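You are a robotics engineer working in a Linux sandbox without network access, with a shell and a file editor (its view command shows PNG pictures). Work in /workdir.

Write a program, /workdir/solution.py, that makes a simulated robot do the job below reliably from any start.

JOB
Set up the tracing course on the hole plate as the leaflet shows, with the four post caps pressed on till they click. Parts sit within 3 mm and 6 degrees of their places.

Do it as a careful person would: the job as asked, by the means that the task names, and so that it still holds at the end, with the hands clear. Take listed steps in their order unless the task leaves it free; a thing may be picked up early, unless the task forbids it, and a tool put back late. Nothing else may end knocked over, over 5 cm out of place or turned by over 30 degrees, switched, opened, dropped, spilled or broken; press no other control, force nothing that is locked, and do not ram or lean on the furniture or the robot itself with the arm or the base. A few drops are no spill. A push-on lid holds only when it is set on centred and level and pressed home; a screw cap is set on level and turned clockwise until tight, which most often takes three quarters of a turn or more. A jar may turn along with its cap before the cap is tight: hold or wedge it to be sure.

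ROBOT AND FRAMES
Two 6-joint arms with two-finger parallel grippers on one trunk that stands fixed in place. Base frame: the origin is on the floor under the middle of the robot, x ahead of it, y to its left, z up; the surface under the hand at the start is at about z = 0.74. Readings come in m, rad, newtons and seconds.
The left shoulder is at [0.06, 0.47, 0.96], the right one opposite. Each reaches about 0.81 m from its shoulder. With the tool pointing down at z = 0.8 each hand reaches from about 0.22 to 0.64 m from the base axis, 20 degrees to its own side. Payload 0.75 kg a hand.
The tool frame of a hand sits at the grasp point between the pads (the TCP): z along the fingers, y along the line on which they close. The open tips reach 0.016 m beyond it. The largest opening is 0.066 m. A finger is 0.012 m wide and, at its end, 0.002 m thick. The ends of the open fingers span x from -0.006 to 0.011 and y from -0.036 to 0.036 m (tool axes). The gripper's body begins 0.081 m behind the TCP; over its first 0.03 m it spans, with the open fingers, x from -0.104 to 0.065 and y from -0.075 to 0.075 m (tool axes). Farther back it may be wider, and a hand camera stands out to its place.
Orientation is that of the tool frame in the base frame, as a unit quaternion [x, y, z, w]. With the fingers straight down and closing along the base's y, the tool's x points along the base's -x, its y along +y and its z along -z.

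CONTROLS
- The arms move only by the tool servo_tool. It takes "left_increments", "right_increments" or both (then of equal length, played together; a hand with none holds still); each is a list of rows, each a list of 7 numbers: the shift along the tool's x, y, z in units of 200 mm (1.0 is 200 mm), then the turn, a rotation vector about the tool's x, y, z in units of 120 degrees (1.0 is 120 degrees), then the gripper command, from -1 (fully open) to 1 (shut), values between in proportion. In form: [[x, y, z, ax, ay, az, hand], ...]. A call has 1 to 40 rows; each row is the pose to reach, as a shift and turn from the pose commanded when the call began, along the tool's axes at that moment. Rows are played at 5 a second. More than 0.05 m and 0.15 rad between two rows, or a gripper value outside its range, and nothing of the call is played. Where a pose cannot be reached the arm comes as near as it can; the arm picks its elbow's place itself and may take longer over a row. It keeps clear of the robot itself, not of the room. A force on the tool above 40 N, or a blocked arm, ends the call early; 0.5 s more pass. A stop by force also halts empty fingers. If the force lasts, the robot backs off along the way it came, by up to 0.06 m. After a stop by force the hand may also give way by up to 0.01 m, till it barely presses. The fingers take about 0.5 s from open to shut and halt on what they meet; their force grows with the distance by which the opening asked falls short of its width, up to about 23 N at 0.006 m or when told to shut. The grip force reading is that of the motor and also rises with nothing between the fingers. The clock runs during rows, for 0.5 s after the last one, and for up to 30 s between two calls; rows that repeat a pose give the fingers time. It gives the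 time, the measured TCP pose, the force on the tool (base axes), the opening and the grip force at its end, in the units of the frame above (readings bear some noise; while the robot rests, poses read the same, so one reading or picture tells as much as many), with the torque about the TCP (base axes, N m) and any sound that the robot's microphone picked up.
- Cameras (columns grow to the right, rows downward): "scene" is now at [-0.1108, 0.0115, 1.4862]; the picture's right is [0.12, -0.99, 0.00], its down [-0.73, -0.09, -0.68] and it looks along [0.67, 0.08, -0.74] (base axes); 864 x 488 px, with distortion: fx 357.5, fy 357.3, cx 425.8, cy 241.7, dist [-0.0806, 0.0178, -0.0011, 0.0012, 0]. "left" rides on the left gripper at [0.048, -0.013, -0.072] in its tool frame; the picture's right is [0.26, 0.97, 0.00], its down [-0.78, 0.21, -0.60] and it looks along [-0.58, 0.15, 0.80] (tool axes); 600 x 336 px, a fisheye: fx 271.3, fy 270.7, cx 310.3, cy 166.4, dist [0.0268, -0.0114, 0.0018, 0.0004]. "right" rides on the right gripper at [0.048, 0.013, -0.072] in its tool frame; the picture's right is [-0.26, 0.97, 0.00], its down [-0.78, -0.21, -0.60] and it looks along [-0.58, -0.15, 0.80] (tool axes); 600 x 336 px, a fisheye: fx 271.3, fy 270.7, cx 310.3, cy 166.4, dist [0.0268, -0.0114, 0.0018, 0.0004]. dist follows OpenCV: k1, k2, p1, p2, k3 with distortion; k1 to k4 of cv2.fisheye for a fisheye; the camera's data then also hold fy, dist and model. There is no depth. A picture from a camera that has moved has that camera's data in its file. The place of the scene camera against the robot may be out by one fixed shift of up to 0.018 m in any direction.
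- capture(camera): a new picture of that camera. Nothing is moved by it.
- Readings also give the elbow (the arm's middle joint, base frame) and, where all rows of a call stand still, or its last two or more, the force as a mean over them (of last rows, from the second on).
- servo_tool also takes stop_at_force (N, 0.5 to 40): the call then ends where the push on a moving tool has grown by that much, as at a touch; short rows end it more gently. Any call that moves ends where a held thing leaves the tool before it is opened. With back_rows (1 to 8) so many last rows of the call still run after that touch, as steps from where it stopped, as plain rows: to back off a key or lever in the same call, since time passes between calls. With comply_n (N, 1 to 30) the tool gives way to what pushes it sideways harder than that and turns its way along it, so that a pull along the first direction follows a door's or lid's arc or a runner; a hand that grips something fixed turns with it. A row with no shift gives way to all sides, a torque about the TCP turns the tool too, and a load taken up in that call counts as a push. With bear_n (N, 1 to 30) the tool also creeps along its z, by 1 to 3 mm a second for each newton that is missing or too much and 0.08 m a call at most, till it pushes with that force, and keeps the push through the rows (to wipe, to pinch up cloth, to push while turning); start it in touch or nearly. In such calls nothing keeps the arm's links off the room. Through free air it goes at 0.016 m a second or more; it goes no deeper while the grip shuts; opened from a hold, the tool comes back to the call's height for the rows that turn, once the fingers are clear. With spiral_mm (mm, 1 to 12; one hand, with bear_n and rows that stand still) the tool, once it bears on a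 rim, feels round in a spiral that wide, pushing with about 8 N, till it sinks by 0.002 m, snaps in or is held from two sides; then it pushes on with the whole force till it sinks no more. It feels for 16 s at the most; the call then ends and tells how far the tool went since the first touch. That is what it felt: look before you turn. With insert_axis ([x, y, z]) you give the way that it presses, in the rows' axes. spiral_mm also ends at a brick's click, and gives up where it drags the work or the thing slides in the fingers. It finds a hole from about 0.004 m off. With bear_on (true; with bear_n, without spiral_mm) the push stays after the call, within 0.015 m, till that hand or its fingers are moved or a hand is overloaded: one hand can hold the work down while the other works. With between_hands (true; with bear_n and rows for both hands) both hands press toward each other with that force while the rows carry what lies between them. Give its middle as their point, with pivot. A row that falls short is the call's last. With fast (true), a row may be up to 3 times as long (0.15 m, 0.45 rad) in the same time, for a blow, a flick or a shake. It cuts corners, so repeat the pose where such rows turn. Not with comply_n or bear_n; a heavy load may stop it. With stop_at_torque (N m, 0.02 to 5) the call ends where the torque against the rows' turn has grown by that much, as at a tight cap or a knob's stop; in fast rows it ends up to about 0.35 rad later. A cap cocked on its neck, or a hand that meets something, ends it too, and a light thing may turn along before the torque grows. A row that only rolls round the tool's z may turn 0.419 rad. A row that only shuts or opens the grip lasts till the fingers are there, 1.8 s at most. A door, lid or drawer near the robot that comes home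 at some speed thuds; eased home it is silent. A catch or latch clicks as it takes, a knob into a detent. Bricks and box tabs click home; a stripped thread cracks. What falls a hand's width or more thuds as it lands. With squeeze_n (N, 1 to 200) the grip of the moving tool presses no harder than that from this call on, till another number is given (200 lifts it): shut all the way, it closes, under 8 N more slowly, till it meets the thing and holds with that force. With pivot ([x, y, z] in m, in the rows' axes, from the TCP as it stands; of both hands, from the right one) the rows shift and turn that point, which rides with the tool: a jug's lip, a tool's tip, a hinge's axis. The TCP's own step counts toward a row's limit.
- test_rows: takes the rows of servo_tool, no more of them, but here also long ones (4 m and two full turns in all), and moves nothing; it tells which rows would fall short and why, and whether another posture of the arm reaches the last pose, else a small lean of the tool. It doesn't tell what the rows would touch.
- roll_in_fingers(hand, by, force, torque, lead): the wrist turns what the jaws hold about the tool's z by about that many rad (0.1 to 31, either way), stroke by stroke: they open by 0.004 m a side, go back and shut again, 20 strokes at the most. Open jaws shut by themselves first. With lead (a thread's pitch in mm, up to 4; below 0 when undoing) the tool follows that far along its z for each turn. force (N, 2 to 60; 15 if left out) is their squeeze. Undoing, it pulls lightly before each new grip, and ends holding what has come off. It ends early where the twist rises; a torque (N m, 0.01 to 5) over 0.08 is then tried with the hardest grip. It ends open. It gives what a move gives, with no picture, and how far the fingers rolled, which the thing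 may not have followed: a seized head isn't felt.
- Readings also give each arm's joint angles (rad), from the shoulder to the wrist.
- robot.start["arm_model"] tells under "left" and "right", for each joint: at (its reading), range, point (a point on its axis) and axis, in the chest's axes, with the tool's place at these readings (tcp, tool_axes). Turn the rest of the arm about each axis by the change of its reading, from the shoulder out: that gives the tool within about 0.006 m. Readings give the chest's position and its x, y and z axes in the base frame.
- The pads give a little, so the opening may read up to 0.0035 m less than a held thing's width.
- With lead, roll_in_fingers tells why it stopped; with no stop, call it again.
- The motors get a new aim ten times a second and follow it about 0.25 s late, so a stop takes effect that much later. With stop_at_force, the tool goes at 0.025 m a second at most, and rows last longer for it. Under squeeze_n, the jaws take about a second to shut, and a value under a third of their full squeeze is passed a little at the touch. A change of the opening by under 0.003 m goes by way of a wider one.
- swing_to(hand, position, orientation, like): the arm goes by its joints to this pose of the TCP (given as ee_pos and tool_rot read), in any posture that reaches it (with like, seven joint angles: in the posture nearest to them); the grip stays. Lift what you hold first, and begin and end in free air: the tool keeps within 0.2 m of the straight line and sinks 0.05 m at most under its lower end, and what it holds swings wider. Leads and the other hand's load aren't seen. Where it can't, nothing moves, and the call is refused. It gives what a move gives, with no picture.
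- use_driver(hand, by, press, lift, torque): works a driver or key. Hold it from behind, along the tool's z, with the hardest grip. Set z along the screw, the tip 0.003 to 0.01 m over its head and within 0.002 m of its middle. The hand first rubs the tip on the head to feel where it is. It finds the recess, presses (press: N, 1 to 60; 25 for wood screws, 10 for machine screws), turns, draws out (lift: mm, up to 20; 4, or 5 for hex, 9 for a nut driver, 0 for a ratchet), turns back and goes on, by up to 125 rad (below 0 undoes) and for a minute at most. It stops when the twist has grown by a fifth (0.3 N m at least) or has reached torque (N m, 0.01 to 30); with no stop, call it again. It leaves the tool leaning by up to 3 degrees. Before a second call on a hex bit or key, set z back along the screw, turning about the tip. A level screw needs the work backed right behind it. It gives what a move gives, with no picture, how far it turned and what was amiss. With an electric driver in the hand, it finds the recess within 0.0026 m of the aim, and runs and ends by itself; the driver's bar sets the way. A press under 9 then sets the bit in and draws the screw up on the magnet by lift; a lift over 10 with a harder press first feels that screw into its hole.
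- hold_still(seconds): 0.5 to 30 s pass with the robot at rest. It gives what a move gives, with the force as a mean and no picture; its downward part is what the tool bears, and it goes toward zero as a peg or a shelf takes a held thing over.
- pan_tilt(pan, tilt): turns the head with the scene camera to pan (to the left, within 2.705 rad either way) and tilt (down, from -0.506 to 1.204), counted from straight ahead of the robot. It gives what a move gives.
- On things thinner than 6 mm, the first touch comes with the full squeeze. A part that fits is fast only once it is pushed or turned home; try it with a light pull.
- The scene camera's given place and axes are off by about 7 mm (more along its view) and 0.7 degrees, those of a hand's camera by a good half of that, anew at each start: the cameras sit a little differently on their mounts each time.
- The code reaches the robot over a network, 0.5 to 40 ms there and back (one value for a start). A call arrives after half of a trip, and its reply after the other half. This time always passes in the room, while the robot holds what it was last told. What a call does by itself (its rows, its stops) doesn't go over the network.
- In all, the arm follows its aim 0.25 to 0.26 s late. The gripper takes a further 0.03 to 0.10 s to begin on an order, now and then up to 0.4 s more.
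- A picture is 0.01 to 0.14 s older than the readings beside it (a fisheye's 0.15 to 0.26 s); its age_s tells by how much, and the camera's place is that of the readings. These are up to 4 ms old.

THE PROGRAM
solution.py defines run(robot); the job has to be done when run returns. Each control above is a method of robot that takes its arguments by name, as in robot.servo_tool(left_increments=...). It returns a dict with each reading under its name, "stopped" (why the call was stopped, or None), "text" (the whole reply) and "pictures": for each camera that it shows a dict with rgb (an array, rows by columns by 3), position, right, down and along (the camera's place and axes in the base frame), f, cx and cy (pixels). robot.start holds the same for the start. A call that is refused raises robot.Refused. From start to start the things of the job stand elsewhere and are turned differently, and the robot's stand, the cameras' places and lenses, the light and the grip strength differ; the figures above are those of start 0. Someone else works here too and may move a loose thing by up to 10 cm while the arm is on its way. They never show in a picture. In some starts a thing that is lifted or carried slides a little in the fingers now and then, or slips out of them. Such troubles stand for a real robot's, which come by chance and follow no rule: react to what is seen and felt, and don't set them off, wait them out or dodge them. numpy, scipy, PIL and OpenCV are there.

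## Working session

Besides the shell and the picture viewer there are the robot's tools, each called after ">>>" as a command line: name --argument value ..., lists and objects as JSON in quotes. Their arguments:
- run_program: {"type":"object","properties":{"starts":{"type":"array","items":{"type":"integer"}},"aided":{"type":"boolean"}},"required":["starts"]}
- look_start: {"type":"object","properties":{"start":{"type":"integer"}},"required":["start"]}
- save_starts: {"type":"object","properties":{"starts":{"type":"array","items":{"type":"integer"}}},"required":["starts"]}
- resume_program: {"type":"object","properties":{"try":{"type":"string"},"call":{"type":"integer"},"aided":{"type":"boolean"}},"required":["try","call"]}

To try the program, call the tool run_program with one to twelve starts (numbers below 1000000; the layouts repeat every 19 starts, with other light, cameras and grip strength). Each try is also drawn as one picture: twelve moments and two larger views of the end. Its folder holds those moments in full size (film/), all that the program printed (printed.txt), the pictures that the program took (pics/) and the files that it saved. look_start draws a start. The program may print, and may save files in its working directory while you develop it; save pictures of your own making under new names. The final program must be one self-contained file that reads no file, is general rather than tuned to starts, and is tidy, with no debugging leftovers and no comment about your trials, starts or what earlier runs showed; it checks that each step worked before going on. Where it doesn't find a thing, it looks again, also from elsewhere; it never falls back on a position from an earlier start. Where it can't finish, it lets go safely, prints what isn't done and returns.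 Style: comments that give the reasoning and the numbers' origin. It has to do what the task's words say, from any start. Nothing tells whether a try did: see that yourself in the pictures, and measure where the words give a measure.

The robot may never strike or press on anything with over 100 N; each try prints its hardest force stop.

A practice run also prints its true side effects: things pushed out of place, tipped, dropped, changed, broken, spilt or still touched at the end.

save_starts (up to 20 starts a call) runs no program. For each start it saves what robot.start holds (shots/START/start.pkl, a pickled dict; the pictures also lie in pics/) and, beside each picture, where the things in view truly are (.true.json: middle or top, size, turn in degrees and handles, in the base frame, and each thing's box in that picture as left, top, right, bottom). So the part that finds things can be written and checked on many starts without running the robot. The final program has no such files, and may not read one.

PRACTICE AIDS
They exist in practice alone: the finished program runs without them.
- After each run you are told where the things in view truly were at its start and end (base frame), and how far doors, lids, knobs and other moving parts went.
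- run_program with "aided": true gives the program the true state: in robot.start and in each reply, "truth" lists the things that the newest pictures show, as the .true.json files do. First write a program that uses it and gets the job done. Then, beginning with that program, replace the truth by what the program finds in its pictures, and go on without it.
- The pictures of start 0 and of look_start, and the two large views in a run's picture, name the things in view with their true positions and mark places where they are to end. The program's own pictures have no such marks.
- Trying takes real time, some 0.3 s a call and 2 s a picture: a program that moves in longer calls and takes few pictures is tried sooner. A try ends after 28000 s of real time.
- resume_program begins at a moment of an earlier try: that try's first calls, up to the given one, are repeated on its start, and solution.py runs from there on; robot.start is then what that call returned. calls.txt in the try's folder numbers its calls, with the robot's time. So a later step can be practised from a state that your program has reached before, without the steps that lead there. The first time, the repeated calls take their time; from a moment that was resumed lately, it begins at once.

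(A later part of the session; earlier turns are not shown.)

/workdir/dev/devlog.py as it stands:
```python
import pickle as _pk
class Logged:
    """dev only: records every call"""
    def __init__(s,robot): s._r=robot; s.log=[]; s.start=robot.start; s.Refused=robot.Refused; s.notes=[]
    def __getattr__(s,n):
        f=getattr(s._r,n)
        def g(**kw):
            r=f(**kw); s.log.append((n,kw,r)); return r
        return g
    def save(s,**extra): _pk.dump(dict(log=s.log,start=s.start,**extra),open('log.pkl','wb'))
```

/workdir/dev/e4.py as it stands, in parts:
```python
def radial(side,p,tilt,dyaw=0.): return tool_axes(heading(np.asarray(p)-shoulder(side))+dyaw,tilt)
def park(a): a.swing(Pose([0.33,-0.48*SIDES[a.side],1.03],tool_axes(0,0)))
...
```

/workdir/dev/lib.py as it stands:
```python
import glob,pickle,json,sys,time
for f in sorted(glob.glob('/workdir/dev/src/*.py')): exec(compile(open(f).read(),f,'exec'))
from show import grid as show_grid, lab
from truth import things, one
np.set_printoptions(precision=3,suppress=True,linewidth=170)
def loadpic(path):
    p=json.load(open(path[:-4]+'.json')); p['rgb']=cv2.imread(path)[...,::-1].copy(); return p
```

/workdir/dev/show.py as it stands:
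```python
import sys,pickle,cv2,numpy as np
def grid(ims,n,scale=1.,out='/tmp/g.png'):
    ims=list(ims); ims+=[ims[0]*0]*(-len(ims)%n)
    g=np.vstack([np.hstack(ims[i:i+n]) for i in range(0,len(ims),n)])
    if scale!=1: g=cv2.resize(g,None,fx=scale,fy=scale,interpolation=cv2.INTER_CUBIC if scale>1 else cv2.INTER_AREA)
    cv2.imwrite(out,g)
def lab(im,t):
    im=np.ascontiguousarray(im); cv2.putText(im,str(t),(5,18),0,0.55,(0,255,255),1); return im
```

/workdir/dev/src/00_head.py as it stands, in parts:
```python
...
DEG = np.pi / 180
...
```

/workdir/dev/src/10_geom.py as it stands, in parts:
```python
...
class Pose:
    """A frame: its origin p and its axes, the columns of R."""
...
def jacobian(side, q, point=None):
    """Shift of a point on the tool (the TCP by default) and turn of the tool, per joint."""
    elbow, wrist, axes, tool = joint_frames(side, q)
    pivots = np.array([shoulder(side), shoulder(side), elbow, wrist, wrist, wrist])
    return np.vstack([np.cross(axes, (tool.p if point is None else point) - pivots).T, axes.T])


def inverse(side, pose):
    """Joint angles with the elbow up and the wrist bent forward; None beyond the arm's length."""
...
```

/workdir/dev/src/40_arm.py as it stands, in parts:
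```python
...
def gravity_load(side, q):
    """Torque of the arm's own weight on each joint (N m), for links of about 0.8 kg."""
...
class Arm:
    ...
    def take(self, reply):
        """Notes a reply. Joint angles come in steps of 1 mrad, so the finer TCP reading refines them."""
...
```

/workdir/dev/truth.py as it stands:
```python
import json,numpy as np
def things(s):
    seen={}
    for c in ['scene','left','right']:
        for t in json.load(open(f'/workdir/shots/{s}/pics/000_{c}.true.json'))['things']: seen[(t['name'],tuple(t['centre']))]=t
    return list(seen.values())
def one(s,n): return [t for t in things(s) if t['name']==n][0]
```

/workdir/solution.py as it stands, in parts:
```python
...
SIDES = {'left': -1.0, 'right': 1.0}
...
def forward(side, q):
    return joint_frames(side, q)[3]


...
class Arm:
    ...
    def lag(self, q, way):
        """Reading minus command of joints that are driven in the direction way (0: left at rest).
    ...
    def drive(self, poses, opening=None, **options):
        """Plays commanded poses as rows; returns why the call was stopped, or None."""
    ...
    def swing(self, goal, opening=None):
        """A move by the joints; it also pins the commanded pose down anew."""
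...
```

>>> run_program --starts '[2]'

```text
start 2: the program ran to its end; ended at 154 s after 151 calls; force stops 0; side effects: none; picture: runs/007_start2/film.png
truly, at the start (base frame, m): hole plate middle [0.481, 0.005, 0.753], turned -98.0 degrees; start cone middle [0.63, -0.185, 0.769], turned -139.0 degrees; gauge ball middle [0.641, -0.12, 0.773], turned 104.0 degrees; teach point middle [0.417, -0.404, 0.775], turned -93.0 degrees; finish cone middle [0.331, -0.178, 0.769], turned -169.0 degrees; course post middle [0.565, -0.205, 0.784], turned -90.0 degrees; course post middle [0.565, -0.255, 0.784], turned -90.0 degrees; course post middle [0.565, -0.305, 0.784], turned -90.0 degrees; course post middle [0.565, -0.355, 0.784], turned -90.0 degrees; wave contour middle [0.53, 0.269, 0.801], turned -88.0 degrees; zigzag contour middle [0.421, 0.266, 0.803], turned -88.0 degrees; arch contour middle [0.475, 0.268, 0.806], turned -88.0 degrees; spacer ring middle [0.352, 0.299, 0.766], turned -88.0 degrees; spacer ring middle [0.354, 0.229, 0.766], turned -88.0 degrees; post cap middle [0.405, -0.205, 0.771], turned -90.0 degrees; post cap middle [0.405, -0.255, 0.771], turned -90.0 degrees
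truly, at the end (base frame, m): hole plate middle [0.481, 0.005, 0.753], turned -98.0 degrees; start cone middle [0.63, -0.185, 0.769], turned -139.0 degrees; gauge ball middle [0.641, -0.12, 0.773], turned 104.0 degrees; teach point middle [0.417, -0.404, 0.775], turned -93.0 degrees; finish cone middle [0.331, -0.178, 0.769], turned -169.0 degrees; course post middle [0.565, -0.205, 0.784], turned -90.0 degrees; course post middle [0.565, -0.255, 0.784], turned -90.0 degrees; course post middle [0.565, -0.305, 0.784], turned -90.0 degrees; course post middle [0.565, -0.355, 0.784], turned -90.0 degrees; wave contour middle [0.53, 0.269, 0.801], turned -88.0 degrees; zigzag contour middle [0.421, 0.266, 0.803], turned -88.0 degrees; arch contour middle [0.475, 0.268, 0.806], turned -88.0 degrees; spacer ring middle [0.352, 0.299, 0.766], turned -88.0 degrees; spacer ring middle [0.354, 0.229, 0.766], turned -88.0 degrees; post cap middle [0.405, -0.205, 0.771], turned -90.0 degrees; post cap middle [0.405, -0.255, 0.771], turned -90.0 degrees
6  0.1  -0.03 -0.06  0.32 -0.06] [ 1. -1.  0. -1. -1.  0.]
   [-0.07 -0.57 -0.63] [-0.09  0.11 -0.15  0.21  0.31 -0.07] [-1. -1.  0.  1. -1.  1.]
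   [ 0.64 -1.11 -0.3 ] [-0.07  0.04 -0.05 -0.18  0.2   0.39] [ 1. -1.  1. -1. -1.  1.]
 down [1.7  0.95 1.7 ] [-0.01 -0.06 -0.13 -0.28 -0.29  0.14] [ 0.  1.  1.  1. -1. -1.]
goal 4
   [2.42 2.64 0.61] [ 0.01  0.57 -1.14 -0.12  0.18  0.09] [ 0.  1.  1.  1. -1. -1.]
   [ 1.79  1.92 -0.95] [ 0.01  0.47 -0.65 -0.09 -0.14  0.08] [ 0. -1.  1.  1. -1. -1.]
   [-1.18 -1.73  0.6 ] [ 0.   -0.18  0.14 -0.08  0.51  0.02] [ 0. -1.  1.  1.  1. -1.]
   [2.4  3.04 4.92] [ 0.01 -0.16 -0.5  -0.04 -0.4   0.  ] [ 0.  1. -1.  1. -1.  0.]
   [-1.01 -1.02 -1.31] [ 0.03 -0.06  0.32 -0.05  0.01  0.02] [0. 1. 1. 1. 1. 0.]
 down [-0.42  0.21  0.35] [ 0.04  0.02 -0.13  0.    0.2   0.02] [ 0.  1.  1.  0. -1.  0.]
goal 5
   [-0.7   1.54  1.67] [ 0.1  -0.05 -0.24  0.22  0.2  -0.17] [ 1.  1.  1. -1. -1.  1.]
   [-1.24  1.54 -0.62] [ 0.17  0.1  -0.05  0.11 -0.06 -0.06] [-1.  1.  1. -1. -1.  1.]
   [-1.47 -0.05 -0.94] [ 0.13 -0.05  0.25 -0.08 -0.06 -0.08] [-1. -1.  1. -1.  1.  1.]
   [-0.2  -0.34  0.58] [ 0.01 -0.11  0.07 -0.06  0.05  0.23] [-1.  1. -1.  1.  1.  1.]
   [0.61 1.32 1.09] [ 0.01  0.07 -0.33  0.13  0.05  0.01] [ 0.  1. -1.  1. -1. -1.]
 down [0.08 1.15 1.12] [ 0.01 -0.08 -0.04  0.22 -0.16 -0.18] [ 0.  1.  1.  0. -1.  0.]
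goal 6
   [-0.41 -0.66  0.67] [-0.04 -0.27  0.38  0.1  -0.3  -0.07] [ 1.  1.  1.  0. -1.  1.]
   [-1.41 -1.41 -2.2 ] [-0.04  0.05  0.24  0.24  0.17 -0.04] [ 0.  1. -1. -1.  1.  1.]
   [0.1  0.67 1.44] [ 0.13 -0.06 -0.19 -0.4   0.17  0.52] [ 1. -1. -1. -1. -1.  1.]
   [-1.35 -0.15 -0.64] [ 0.11 -0.19  0.51 -0.07 -0.49  0.21] [-1.  1.  1.  1. -1. -1.]
   [-1.49 -1.38 -3.68] [ 0.04  0.11  0.51 -0.07 -0.33  0.23] [-1.  1. -1.  1.  1. -1.]
 down [-0.56 -0.37 -1.25] [ 0.04  0.21 -0.27 -0.08  0.54 -0.3 ] [ 0.  1.  1.  0. -1. -1.]
goal 7
   [0.56 1.05 0.4 ] [-0.04  0.06 -0.1   0.33 -0.24 -0.28] [ 1.  1.  1. -1. -1.  1.]
   [-0.17 -0.89 -0.3 ] [-0.05 -0.02  0.01  0.    0.25  0.  ] [ 1. -1.  1. -1.  1.  1.]
   [-0.47  0.25  1.47] [ 0.03 -0.17 -0.01  0.13  0.14 -0.05] [ 1.  0.  0.  0. -1.  0.]
   [-0.32  0.41  0.3 ] [ 0.05 -0.03  0.    0.01 -0.03 -0.06] [ 0.  1.  0. -1. -1.  1.]
   [ 1.15 -1.66 -0.88] [-0.22  0.07 -0.01  0.11  0.14  0.12] [-1.  0.  0.  0.  0.  1.]
 down [0.96 0.91 1.43] [-0.02  0.12 -0.57 -0.01  0.55 -0.18] [ 1.  1.  1.  0. -1.  0.]
[[ 0.09 -0.06 -0.13  0.05 -0.41  0.26]
 [-0.05  0.    0.63 -0.13 -0.22 -0.04]]
```

```bash
cd /workdir/dev && head -20 ../runs/007_start2/printed.txt; python3 -c "
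from lib import *
d=pickle.load(open('../runs/007_start2/log.pkl','rb'))
S=d['shots']
print([(s[0],s[2]) for s in S])
show_grid([lab(S[k][3][::-1,::-1,::-1],k) for k in (5,8,9,3,10,11)],2,1.3)
"
```

```text
left 0 21 [ 27.7  -26.75  -7.88] [ 1.86 -1.83  0.7 ]
left 1 24 [-3.73 -2.11  0.76] [-0.09  0.02 -0.06]
left 2 20 [ 2.32 -1.93  0.64] [-0.31  0.63 -0.32]
left 3 21 [ 1.54  0.76 -0.26] [0.02 0.08 0.11]
left 4 22 [-0.22  0.1  -0.77] [ 0.01 -0.03 -0.02]
left 5 20 [ 0.12 -0.1  -0.27] [-0.16 -0.08  0.  ]
left 6 21 [-0.19 -0.38 -0.56] [0.04 0.1  0.03]
left 7 21 [-0.25 -0.07  0.1 ] [-0.03 -0.01  0.07]
right 0 24 [-1.84 18.13 -9.26] [ 0.62 -4.03 -0.46]
right 1 19 [-1.09 -1.04  0.4 ] [ 0.03 -0.19  0.19]
right 2 23 [ 1.44  0.74 -0.93] [-0.18 -0.22 -0.2 ]
right 3 20 [-0.38 -0.07 -0.35] [ 0.05  0.01 -0.01]
right 4 22 [0.42 0.33 1.08] [-0.08 -0.05 -0.07]
right 5 24 [1.13 0.21 0.8 ] [-0.19  0.24 -0.01]
right 6 23 [0.19 0.55 0.26] [-0.05  0.01 -0.05]
right 7 20 [-0.01 -0.2   0.25] [-0.02  0.02 -0.07]
plate [0.48 0.01 0.76] -96.93531248429882
left [ 0.22  0.47 -0.37 -2.45  0.42  2.5 ] [-4.48 -3.62  5.63] [-0.42 -0.14 -0.   -0.02  0.02 -0.07]
right [ 1.92  0.81 -0.76 -3.39 -2.56  3.31] [-0.61  2.33  4.04] [-0.02 -0.26  0.03 -0.03  0.   -0.2 ]
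goal 0
[('left', 0.0659), ('left', 0.0449), ('left', 0.0299), ('left', 0.0182), ('left', 0.0002), ('right', 0.066), ('right', 0.0449), ('right', 0.0302), ('right', 0.0177), ('right', 0.0001), ('side', 0.04), ('front', 0.04)]
```

View /tmp/g.png

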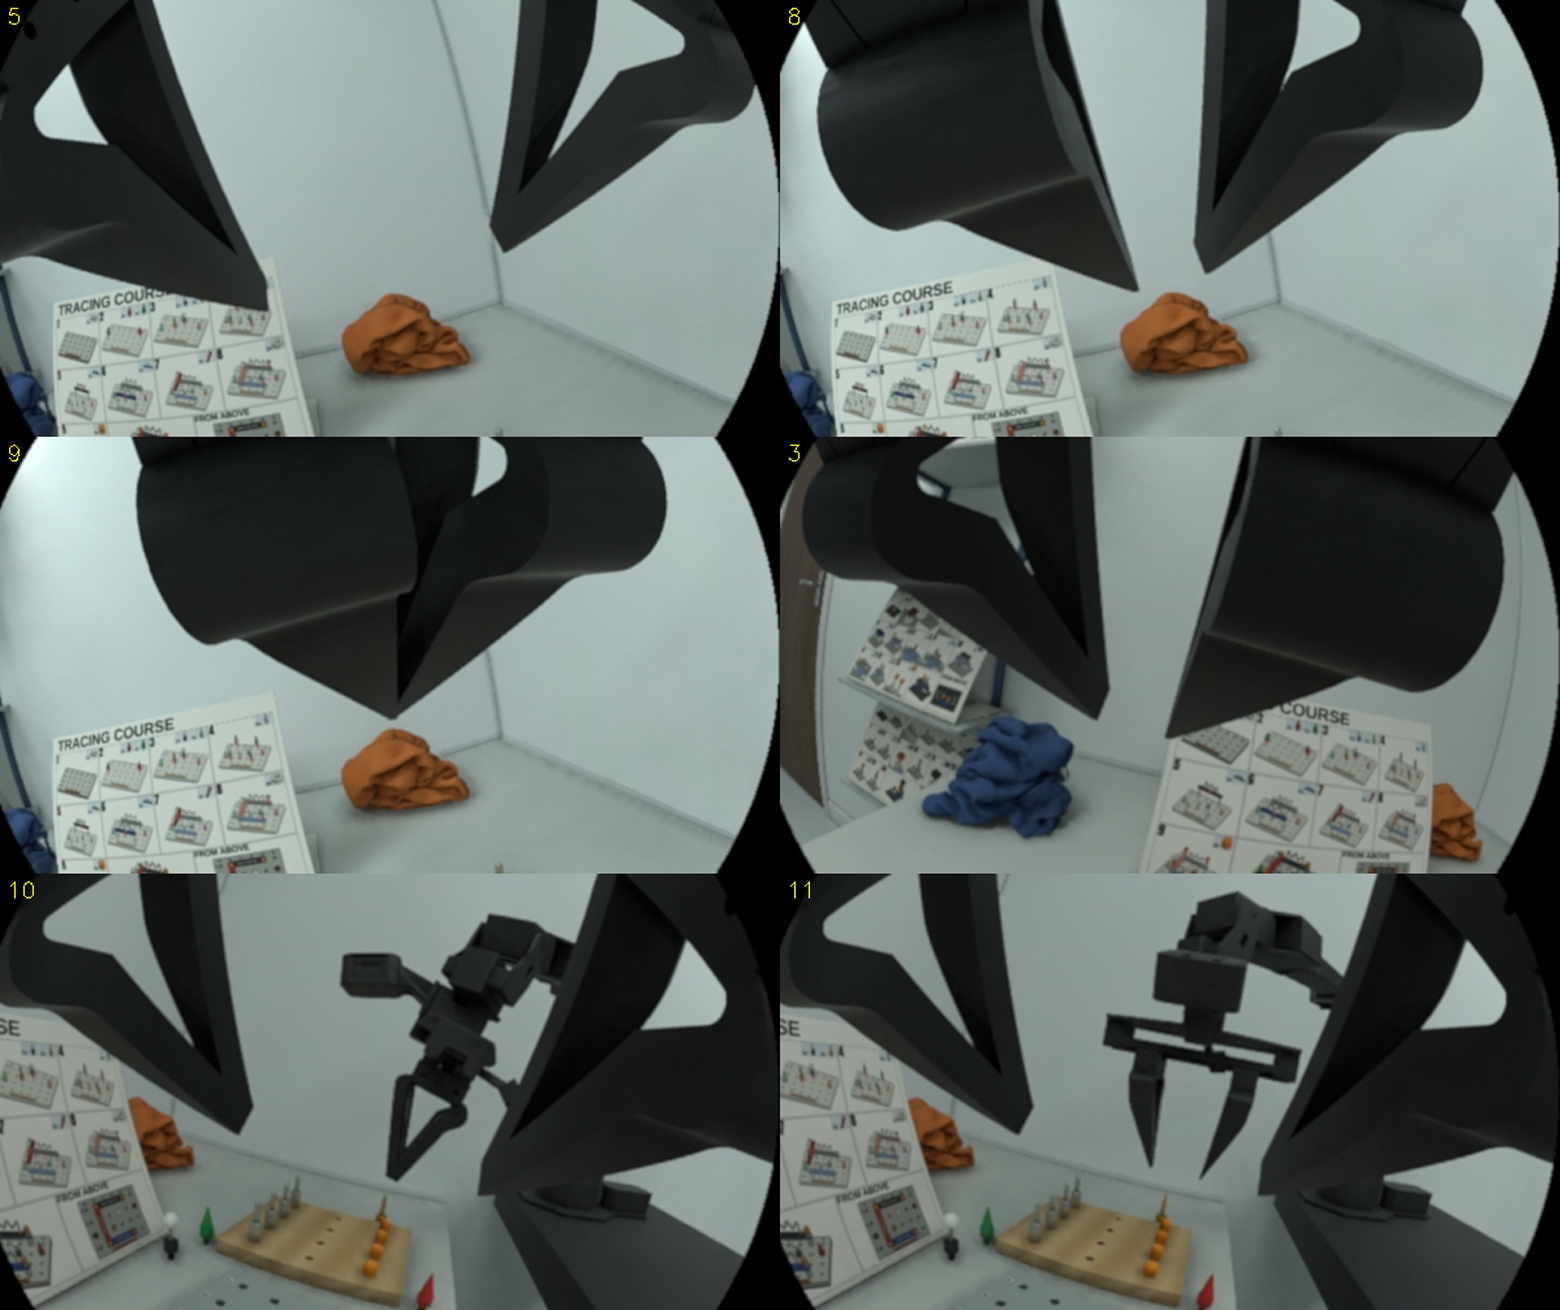

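```bash
cd /workdir/dev && cat > fr1.py <<'EOF'
from lib import *
o=pickle.load(open('../runs/006_start2/out.pkl','rb'))
import matplotlib; matplotlib.use('Agg'); import matplotlib.pyplot as plt
class Rb: start=o[0][3]
a=Arm(Rb,'right'); L=[];T=[];QC=[];Q=[];G=[]
for tag,p,R,rep in o:
    a.take(rep); qc=inverse('right',Pose(p,R)); J=jacobian('right',a.q)
    L.append((a.q-qc)/DEG); T.append(J.T@np.r_[rep['right_contact_force'],rep['right_moment']]); QC.append(qc/DEG); Q.append(a.q/DEG); G.append(gravity_load('right',a.q))
L,T,QC,Q,G=map(np.array,(L,T,QC,Q,G))
f,ax=plt.subplots(3,6,figsize=(18,9))
for j in range(6):
    ax[0,j].plot(L[:39,j],T[:39,j],'.',L[39:,j],T[39:,j],'.')
    ax[1,j].plot(QC[:39,j],Q[:39,j],'.-'); ax[2,j].plot(QC[:39,j],'.-'); ax[2,j].plot(Q[:39,j],'.-')
plt.tight_layout(); plt.savefig('/tmp/g.png',dpi=85)
EOF
python3 fr1.py
```

```text
Traceback (most recent call last):
  File "/workdir/dev/fr1.py", line 3, in <module>
    import matplotlib; matplotlib.use('Agg'); import matplotlib.pyplot as plt
    ^^^^^^^^^^^^^^^^^
ModuleNotFoundError: No module named 'matplotlib'
```

View /tmp/g.png

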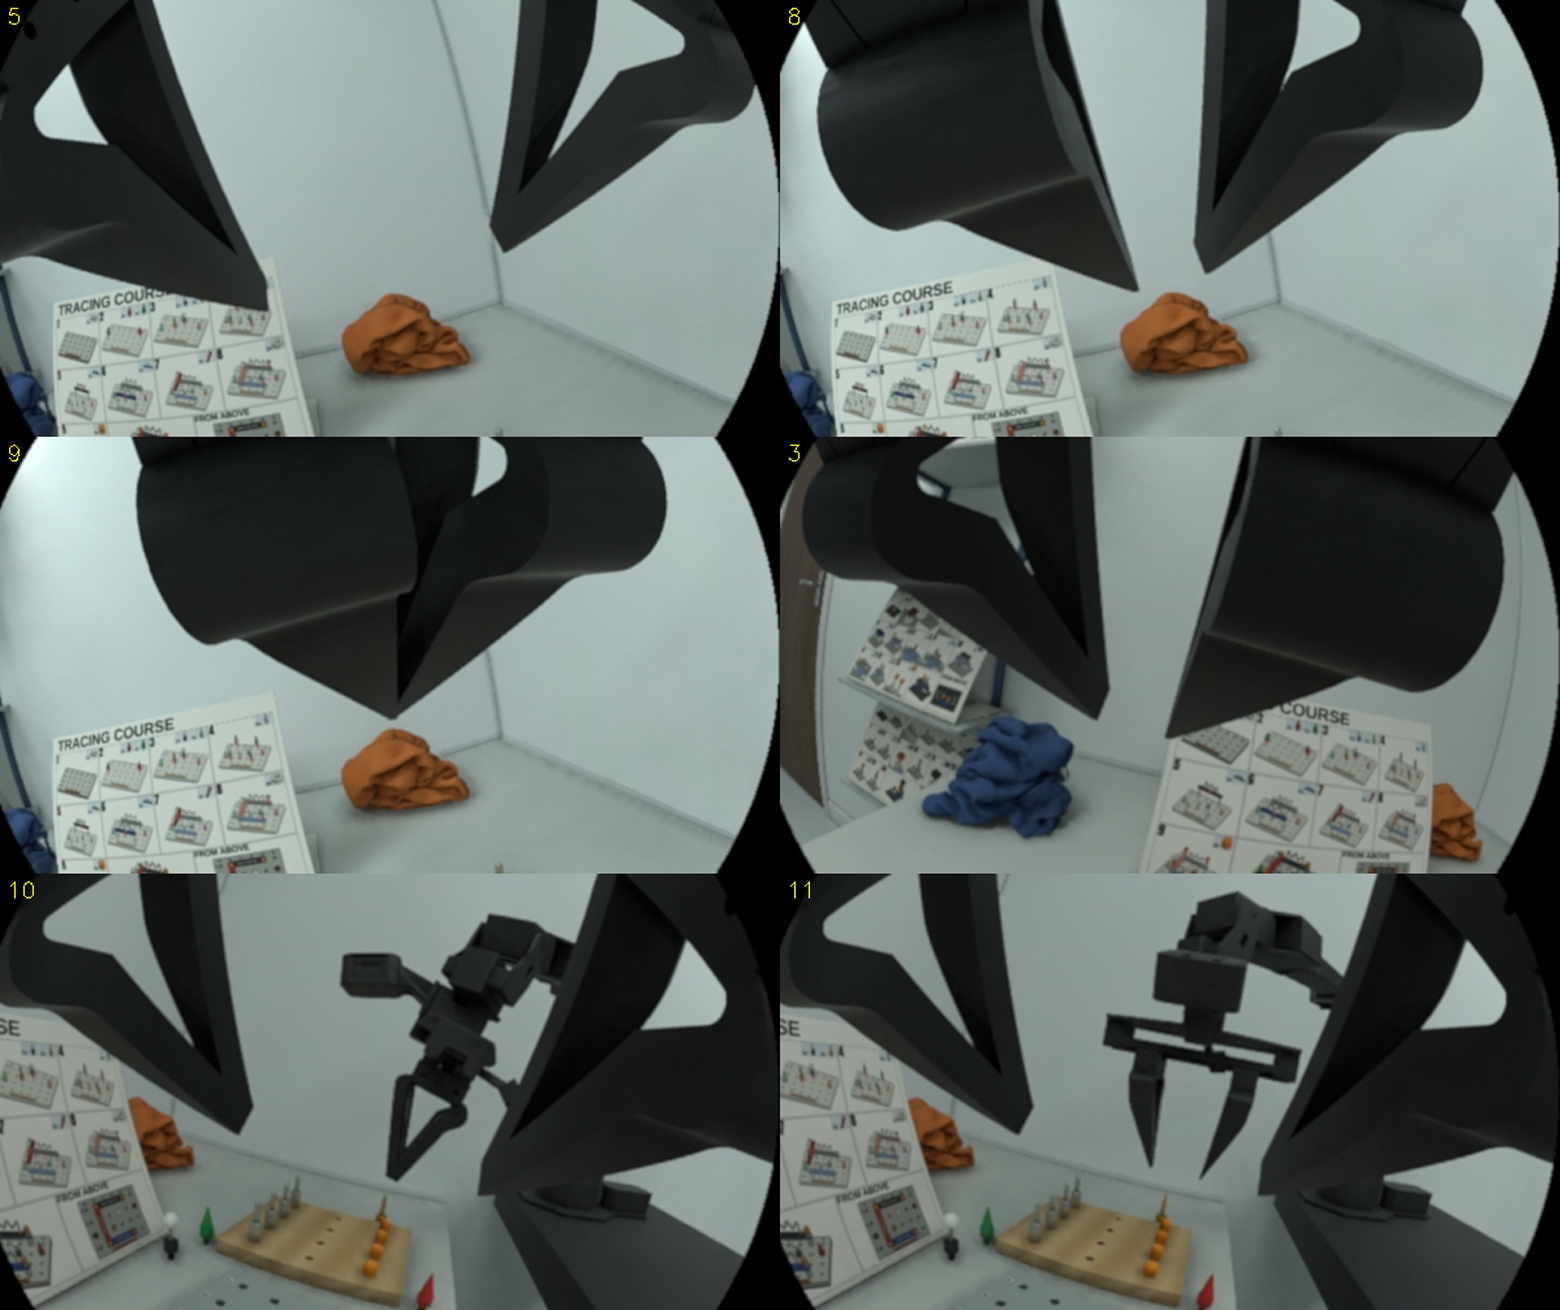

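```bash
cd /workdir/dev && sed -i '/matplotlib/d;/^f,ax/,$d' fr1.py && cat >> fr1.py <<'EOF'
np.set_printoptions(precision=2)
for j in range(6):
    for sl in (slice(0,39),slice(39,None)):
        A=np.c_[L[sl,j],np.ones(len(L[sl]))]; c=np.linalg.lstsq(A,T[sl,j],rcond=None)[0]
        print(j,c,'resid',np.std(A@c-T[sl,j]).round(2),'sdT',T[sl,j].std().round(2),'sdL',L[sl,j].std().round(2),end=' | ')
    print()
for k in range(1,27): print(o[k][0].ljust(6),'dcmd',QC[k]-QC[k-1],'dq',Q[k]-Q[k-1],'T',T[k][[1,2,4]])
EOF
python3 fr1.py
```

```text
0 [ 1.36 -0.  ] resid 0.32 sdT 0.37 sdL 0.13 | 0 [0.9  0.08] resid 0.19 sdT 0.24 sdL 0.17 | 
1 [0.06 0.07] resid 0.93 sdT 0.93 sdL 0.59 | 1 [ 0.3  -0.01] resid 0.65 sdT 0.67 sdL 0.53 | 
2 [ 4.12 -1.23] resid 0.8 sdT 2.17 sdL 0.49 | 2 [ 3.73 -1.41] resid 0.64 sdT 1.78 sdL 0.44 | 
3 [-0.61  0.03] resid 0.09 sdT 0.1 sdL 0.08 | 3 [-0.33  0.05] resid 0.15 sdT 0.15 sdL 0.04 | 
4 [-5.2   2.62] resid 1.22 sdT 1.43 sdL 0.14 | 4 [-0.97  0.28] resid 1.01 sdT 1.02 sdL 0.17 | 
5 [0.15 0.01] resid 0.03 sdT 0.04 sdL 0.2 | 5 [0.29 0.05] resid 0.03 sdT 0.06 sdL 0.18 | 
hold   dcmd [0. 0. 0. 0. 0. 0.] dq [-0.01  0.1  -0.22 -0.   -0.05 -0.  ] T [0.75 2.89 2.  ]
z2     dcmd [ 0.   -0.14 -0.14 -0.    0.28 -0.  ] dq [ 0.    0.01 -0.23 -0.01  0.11  0.  ] T [0.61 2.54 1.7 ]
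z4     dcmd [ 0.   -0.14 -0.14 -0.    0.28  0.  ] dq [-0.01  0.03 -0.08  0.02  0.25 -0.  ] T [1.26 2.68 1.58]
z8     dcmd [ 0.   -0.27 -0.3  -0.    0.57 -0.  ] dq [-0.01  0.02 -0.27  0.    0.47 -0.11] T [0.5  2.11 1.41]
z16    dcmd [ 0.   -0.53 -0.64 -0.    1.16  0.  ] dq [ 0.    0.06 -0.73 -0.02  1.29  0.01] T [2.04 2.1  0.88]
z14    dcmd [ 0.    0.13  0.16  0.   -0.29 -0.  ] dq [ 0.   -0.05  0.04  0.   -0.08  0.  ] T [1.97 1.82 0.79]
z12    dcmd [ 0.    0.13  0.16  0.   -0.29  0.  ] dq [-0.01 -0.04  0.   -0.   -0.4  -0.01] T [ 0.04 -0.71 -0.49]
z8     dcmd [ 0.    0.27  0.31  0.   -0.58 -0.  ] dq [ 0.01 -0.01 -0.02  0.03 -0.58 -0.01] T [-0.68 -1.44 -0.8 ]
z0     dcmd [ 0.    0.56  0.58  0.   -1.14  0.  ] dq [ 0.    0.03  0.17  0.01 -0.93 -0.03] T [-1.6  -1.31 -0.4 ]
z-2    dcmd [ 0.    0.14  0.14  0.   -0.28  0.  ] dq [ 0.02  0.07  0.2  -0.   -0.32 -0.03] T [-1.06 -0.84 -0.25]
z-4    dcmd [ 0.    0.15  0.13  0.   -0.28 -0.  ] dq [-0.    0.02  0.43 -0.   -0.49 -0.  ] T [-1.78 -1.51 -0.5 ]
z-8    dcmd [ 0.    0.3   0.26  0.   -0.56  0.  ] dq [-0.01  0.39  0.07 -0.01 -0.4   0.01] T [-1.37 -1.1  -0.33]
z0     dcmd [ 0.   -0.59 -0.53 -0.    1.12 -0.  ] dq [-0.02  0.08 -0.07  0.02  0.9   0.01] T [0.33 0.28 0.06]
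rad2   dcmd [ 0.    0.42 -0.78 -0.    0.36 -0.  ] dq [-0.   -0.02 -0.32 -0.    0.51 -0.  ] T [1.   2.81 1.77]
rad4   dcmd [ 0.    0.43 -0.79 -0.    0.36  0.  ] dq [ 0.03  0.2  -0.74 -0.02  0.3   0.05] T [0.68 3.11 2.13]
rad8   dcmd [-0.    0.87 -1.62  0.    0.74 -0.  ] dq [ 0.02  0.77 -1.42  0.    0.61  0.  ] T [0.61 2.93 2.02]
rad16  dcmd [ 0.    1.82 -3.38 -0.    1.57  0.  ] dq [ 0.01  1.97 -3.53 -0.11  1.59  0.02] T [0.99 3.37 2.36]
rad14  dcmd [ 0.   -0.46  0.87  0.   -0.4  -0.  ] dq [-0.01  0.01 -0.02  0.   -0.08  0.02] T [-1.17 -0.77 -0.14]
rad12  dcmd [ 0.   -0.46  0.85  0.   -0.39 -0.  ] dq [-0.03 -0.02  0.4   0.08 -0.39 -0.02] T [-1.07 -2.19 -1.31]
rad8   dcmd [ 0.   -0.9   1.67  0.   -0.77  0.  ] dq [-0.   -0.03  1.72 -0.01 -0.75 -0.02] T [ 0.02 -3.02 -2.35]
rad0   dcmd [ 0.   -1.73  3.2   0.   -1.47 -0.  ] dq [-0.03 -1.76  3.3   0.04 -1.56 -0.08] T [-0.29 -3.23 -2.34]
rad-2  dcmd [ 0.   -0.42  0.77  0.   -0.35  0.  ] dq [-0.   -0.23  0.47 -0.   -0.21 -0.  ] T [-0.3  -3.42 -2.46]
rad-4  dcmd [ 0.   -0.42  0.76  0.   -0.35  0.  ] dq [ 0.02 -0.48  0.95  0.   -0.49  0.  ] T [ 0.26 -2.8  -2.11]
rad-8  dcmd [ 0.   -0.82  1.5  -0.   -0.68 -0.  ] dq [-0.01 -0.83  1.44 -0.   -0.6  -0.  ] T [-0.05 -3.06 -2.21]
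rad0   dcmd [-0.    1.65 -3.04  0.    1.38 -0.  ] dq [-0.01  0.04 -1.39  0.    0.8   0.01] T [1.31 3.23 1.97]
tan2   dcmd [ 0.22  0.   -0.   -0.11  0.    0.28] dq [-0.   -0.02 -0.27 -0.    0.21 -0.  ] T [1.05 2.75 1.71]
```

```bash
cd /workdir/dev && cat > e5.py <<'EOF'
def run(robot):
    np.set_printoptions(precision=2,suppress=True,linewidth=170)
    arms={s:Arm(robot,s) for s in SIDES}
    for a in arms.values(): park(a)
    a=arms['right']; p=np.array([0.47,-0.03,0.87]); g=Pose(p,radial('right',p,0.4))
    a.swing(g); q0=a.q.copy(); qc=q0-a.lag(q0,np.zeros(6))
    def go(tag,n=1):
        qq=a.q.copy(); a.drive([forward('right',qc)]*n); print(tag.ljust(7),round(a.reply['t'],1),'q',(a.q-q0)/DEG,'lag',(a.q-qc)/DEG)
    for k in range(4): go('same')
    for j,steps in ((1,[.3,.3,.2,.1,.1,.1,.1,.1,.1,.1,-1.4]),(4,[.1]*7+[-.1]*9),(0,[.1]*6+[-.1]*8),(3,[.1]*6+[-.1]*6)):
        for d in steps:
            qc[j]+=d*DEG; go(f'{j} {d}')
        go('same',5)
EOF
cat src/*.py devlog.py e4.py e5.py > ../solution.py
```

```text
(no output)
```

>>> run_program --starts '[3]'

```text
start 3: the program ran to its end; ended at 53 s after 64 calls; force stops 0; side effects: none; picture: runs/008_start3/film.png
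truly, at the start (base frame, m): hole plate middle [0.399, -0.055, 0.753], turned 165.0 degrees; start cone middle [0.618, -0.493, 0.769], turned 64.0 degrees; gauge ball middle [0.538, -0.531, 0.773], turned -167.0 degrees; teach point middle [0.377, -0.517, 0.775], turned 59.0 degrees; finish cone middle [0.611, -0.216, 0.769], turned 112.0 degrees; course post middle [0.515, -0.255, 0.784], turned -90.0 degrees; course post middle [0.515, -0.305, 0.784], turned -90.0 degrees; course post middle [0.515, -0.355, 0.784], turned -90.0 degrees; course post middle [0.515, -0.405, 0.784], turned -90.0 degrees; wave contour middle [0.573, 0.225, 0.801], turned -81.0 degrees; zigzag contour middle [0.464, 0.209, 0.803], turned -81.0 degrees; arch contour middle [0.518, 0.217, 0.806], turned -81.0 degrees; spacer ring middle [0.391, 0.233, 0.766], turned -81.0 degrees; spacer ring middle [0.402, 0.164, 0.766], turned -81.0 degrees; post cap middle [0.355, -0.255, 0.771], turned -90.0 degrees; post cap middle [0.355, -0.305, 0.771], turned -90.0 degrees
truly, at the end (base frame, m): hole plate middle [0.399, -0.055, 0.753], turned 165.0 degrees; gauge ball middle [0.538, -0.531, 0.773], turned -167.0 degrees; teach point middle [0.377, -0.517, 0.775], turned 59.0 degrees; finish cone middle [0.611, -0.216, 0.769], turned 112.0 degrees; course post middle [0.515, -0.255, 0.784], turned -90.0 degrees; course post middle [0.515, -0.305, 0.784], turned -90.0 degrees; course post middle [0.515, -0.355, 0.784], turned -90.0 degrees; course post middle [0.515, -0.405, 0.784], turned -90.0 degrees; wave contour middle [0.573, 0.225, 0.801], turned -81.0 degrees; zigzag contour middle [0.464, 0.209, 0.803], turned -81.0 degrees; arch contour middle [0.518, 0.217, 0.806], turned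 -81.0 degrees; spacer ring middle [0.391, 0.233, 0.766], turned -81.0 degrees; spacer ring middle [0.402, 0.164, 0.766], turned -81.0 degrees; post cap middle [0.355, -0.255, 0.771], turned -90.0 degrees; post cap middle [0.355, -0.305, 0.771], turned -90.0 degrees; post cap middle [0.355, -0.355, 0.771], turned -90.0 degrees
0.16  1.56  0.1  -0.11  0.4  -0.01]
0 0.1   33.6 q [ 0.1   0.19 -0.3  -0.23 -0.14  0.14] lag [-0.2   1.56  0.08 -0.23  0.51  0.14]
0 0.1   34.3 q [ 0.25  0.21 -0.06 -0.21 -0.66  0.17] lag [-0.15  1.58  0.32 -0.21 -0.01  0.17]
0 0.1   35.0 q [ 0.34  0.22  0.11 -0.3  -0.66  0.18] lag [-0.16  1.59  0.49 -0.3  -0.02  0.18]
0 0.1   35.7 q [ 0.34  0.21  0.11 -0.29 -0.66  0.18] lag [-0.26  1.59  0.5  -0.29 -0.01  0.18]
0 -0.1  36.5 q [ 0.35  0.18  0.18 -0.29 -0.69  0.18] lag [-0.15  1.55  0.56 -0.29 -0.04  0.18]
0 -0.1  37.2 q [ 0.35  0.17  0.19 -0.29 -0.68  0.18] lag [-0.05  1.54  0.57 -0.29 -0.03  0.18]
0 -0.1  37.9 q [ 0.36  0.16  0.19 -0.29 -0.67  0.18] lag [ 0.06  1.54  0.58 -0.29 -0.03  0.18]
0 -0.1  38.7 q [ 0.39  0.15  0.2   0.08 -0.56  0.18] lag [0.19 1.52 0.59 0.08 0.09 0.18]
0 -0.1  39.4 q [ 0.37  0.09  0.31  0.17 -0.59 -0.01] lag [ 0.27  1.46  0.69  0.17  0.06 -0.01]
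0 -0.1  40.1 q [ 0.16  0.07  0.32  0.27 -0.54 -0.19] lag [ 0.16  1.44  0.7   0.27  0.1  -0.19]
0 -0.1  40.8 q [ 0.13  0.07  0.33  0.17 -0.54 -0.22] lag [ 0.23  1.44  0.71  0.17  0.11 -0.22]
0 -0.1  41.6 q [ 0.12  0.06  0.32  0.17 -0.54 -0.22] lag [ 0.32  1.43  0.71  0.17  0.11 -0.22]
same    43.1 q [ 0.06  0.05  0.31  0.17 -0.56 -0.2 ] lag [ 0.26  1.42  0.69  0.17  0.09 -0.2 ]
3 0.1   43.8 q [ 0.06  0.06  0.3   0.16 -0.56 -0.2 ] lag [ 0.26  1.43  0.68  0.06  0.09 -0.2 ]
3 0.1   44.6 q [ 0.06  0.05  0.3   0.16 -0.56 -0.2 ] lag [ 0.26  1.42  0.68 -0.04  0.09 -0.2 ]
3 0.1   45.3 q [ 0.06  0.04  0.29  0.08 -0.56 -0.12] lag [ 0.26  1.41  0.68 -0.22  0.09 -0.12]
3 0.1   46.0 q [ 0.05  0.04  0.29  0.08 -0.56 -0.12] lag [ 0.25  1.41  0.67 -0.32  0.09 -0.12]
3 0.1   46.7 q [ 0.06  0.06  0.22  0.19 -0.35 -0.13] lag [ 0.26  1.43  0.61 -0.31  0.3  -0.13]
3 0.1   47.5 q [ 0.06  0.04  0.19  0.19 -0.26 -0.13] lag [ 0.26  1.41  0.58 -0.41  0.39 -0.13]
3 -0.1  48.2 q [ 0.06  0.    0.22  0.19 -0.25 -0.13] lag [ 0.26  1.37  0.6  -0.31  0.4  -0.13]
3 -0.1  48.9 q [ 0.04  0.03  0.14  0.27 -0.22 -0.15] lag [ 0.24  1.4   0.53 -0.13  0.43 -0.15]
3 -0.1  49.6 q [ 0.04  0.02  0.13  0.29 -0.23 -0.15] lag [ 0.24  1.39  0.51 -0.01  0.42 -0.15]
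3 -0.1  50.4 q [ 0.04  0.01  0.13  0.3  -0.24 -0.11] lag [ 0.24  1.38  0.51  0.1   0.4  -0.11]
3 -0.1  51.1 q [ 0.03  0.01  0.12  0.17 -0.24 -0.14] lag [ 0.23  1.38  0.51  0.07  0.41 -0.14]
3 -0.1  51.9 q [ 0.04  0.02  0.07  0.1  -0.29 -0.1 ] lag [ 0.24  1.39  0.46  0.1   0.36 -0.1 ]
same    53.4 q [ 0.03  0.01  0.09  0.1  -0.36 -0.1 ] lag [ 0.23  1.38  0.48  0.1   0.28 -0.1 ]
```

```bash
cd /workdir && head -32 runs/008_start3/printed.txt
```

```text
same    6.1 q [ 0.02  0.04 -0.08 -0.22 -0.45  0.11] lag [ 0.02  1.51  0.3  -0.22 -0.    0.11]
same    6.8 q [ 0.01  0.06  0.09 -0.24 -0.55  0.11] lag [ 0.01  1.53  0.48 -0.24 -0.11  0.11]
same    7.5 q [ 0.    0.06  0.1  -0.24 -0.55  0.1 ] lag [ 0.    1.53  0.48 -0.24 -0.1   0.1 ]
same    8.3 q [ 0.01  0.06  0.11 -0.24 -0.55  0.11] lag [ 0.01  1.53  0.49 -0.24 -0.1   0.11]
1 0.3   9.0 q [ 0.05  0.02  0.21 -0.22 -0.44  0.09] lag [ 0.05  1.19  0.59 -0.22  0.01  0.09]
1 0.3   9.7 q [ 0.02  0.02  0.21  0.01 -0.43 -0.01] lag [ 0.02  0.89  0.59  0.01  0.02 -0.01]
1 0.2   10.5 q [ 0.02  0.02  0.22  0.01 -0.52 -0.01] lag [ 0.02  0.69  0.61  0.01 -0.07 -0.01]
1 0.1   11.3 q [ 0.02  0.05  0.21 -0.1  -0.25  0.02] lag [ 0.02  0.62  0.6  -0.1   0.2   0.02]
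1 0.1   12.0 q [ 0.02  0.05  0.22 -0.13 -0.53  0.09] lag [ 0.02  0.52  0.61 -0.13 -0.08  0.09]
1 0.1   12.9 q [ 0.03  0.06  0.61 -0.11 -0.83  0.1 ] lag [ 0.03  0.43  0.99 -0.11 -0.38  0.1 ]
1 0.1   13.7 q [ 0.03  0.07  0.61 -0.12 -0.76  0.07] lag [ 0.03  0.34  1.   -0.12 -0.31  0.07]
1 0.1   14.4 q [ 0.04  0.06  0.71 -0.14 -0.94  0.07] lag [ 0.04  0.23  1.1  -0.14 -0.5   0.07]
1 0.1   15.2 q [ 0.02  0.19  0.89  0.02 -0.46 -0.02] lag [ 0.02  0.27  1.28  0.02 -0.01 -0.02]
1 0.1   15.9 q [ 0.02  0.4   0.6   0.08 -0.06  0.01] lag [0.02 0.37 0.99 0.08 0.39 0.01]
1 -1.4  16.7 q [ 0.04  0.38  0.62 -0.32 -0.22  0.08] lag [ 0.04  1.75  1.   -0.32  0.22  0.08]
same    18.2 q [ 0.06  0.34  0.6  -0.38 -0.24  0.1 ] lag [ 0.06  1.71  0.98 -0.38  0.2   0.1 ]
4 0.1   18.9 q [ 0.05  0.32  0.5  -0.43 -0.06  0.07] lag [ 0.05  1.69  0.89 -0.43  0.29  0.07]
4 0.1   19.7 q [ 0.04  0.29  0.41 -0.4  -0.06  0.1 ] lag [ 0.04  1.66  0.79 -0.4   0.19  0.1 ]
4 0.1   20.4 q [ 0.05  0.31  0.33 -0.4  -0.03  0.1 ] lag [ 0.05  1.68  0.71 -0.4   0.12  0.1 ]
4 0.1   21.1 q [ 0.05  0.29  0.31 -0.42 -0.17  0.09] lag [ 0.05  1.66  0.69 -0.42 -0.12  0.09]
4 0.1   21.8 q [ 0.05  0.3   0.23 -0.03  0.33  0.08] lag [ 0.05  1.67  0.61 -0.03  0.28  0.08]
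4 0.1   22.6 q [ 0.05  0.29  0.22 -0.02  0.33  0.08] lag [ 0.05  1.66  0.61 -0.02  0.18  0.08]
4 0.1   23.3 q [ 0.04  0.28  0.22 -0.01  0.34 -0.  ] lag [ 0.04  1.65  0.61 -0.01  0.08 -0.  ]
4 -0.1  24.0 q [ 0.04  0.27  0.21  0.01  0.31 -0.  ] lag [ 0.04  1.64  0.6   0.01  0.16 -0.  ]
4 -0.1  24.8 q [ 0.03  0.25  0.1   0.    0.34 -0.  ] lag [ 0.03  1.62  0.48  0.    0.28 -0.  ]
4 -0.1  25.5 q [ 0.04  0.23 -0.22 -0.    0.65 -0.  ] lag [ 0.04  1.6   0.16 -0.    0.69 -0.  ]
4 -0.1  26.2 q [ 0.04  0.22 -0.23 -0.    0.65 -0.  ] lag [ 0.04  1.59  0.15 -0.    0.8  -0.  ]
4 -0.1  26.9 q [ 0.03  0.26 -0.31  0.06  0.03  0.  ] lag [0.03 1.63 0.08 0.06 0.28 0.  ]
4 -0.1  27.7 q [ 0.03  0.26 -0.31  0.06  0.03  0.  ] lag [0.03 1.64 0.07 0.06 0.37 0.  ]
4 -0.1  28.4 q [ 0.03  0.23 -0.28  0.06  0.03  0.  ] lag [0.03 1.6  0.1  0.06 0.47 0.  ]
4 -0.1  29.1 q [ 0.03  0.23 -0.29  0.01 -0.03 -0.  ] lag [ 0.03  1.6   0.1   0.01  0.52 -0.  ]
4 -0.1  29.9 q [ 0.03  0.23 -0.3   0.01 -0.03 -0.  ] lag [ 0.03  1.6   0.08  0.01  0.61 -0.  ]
```

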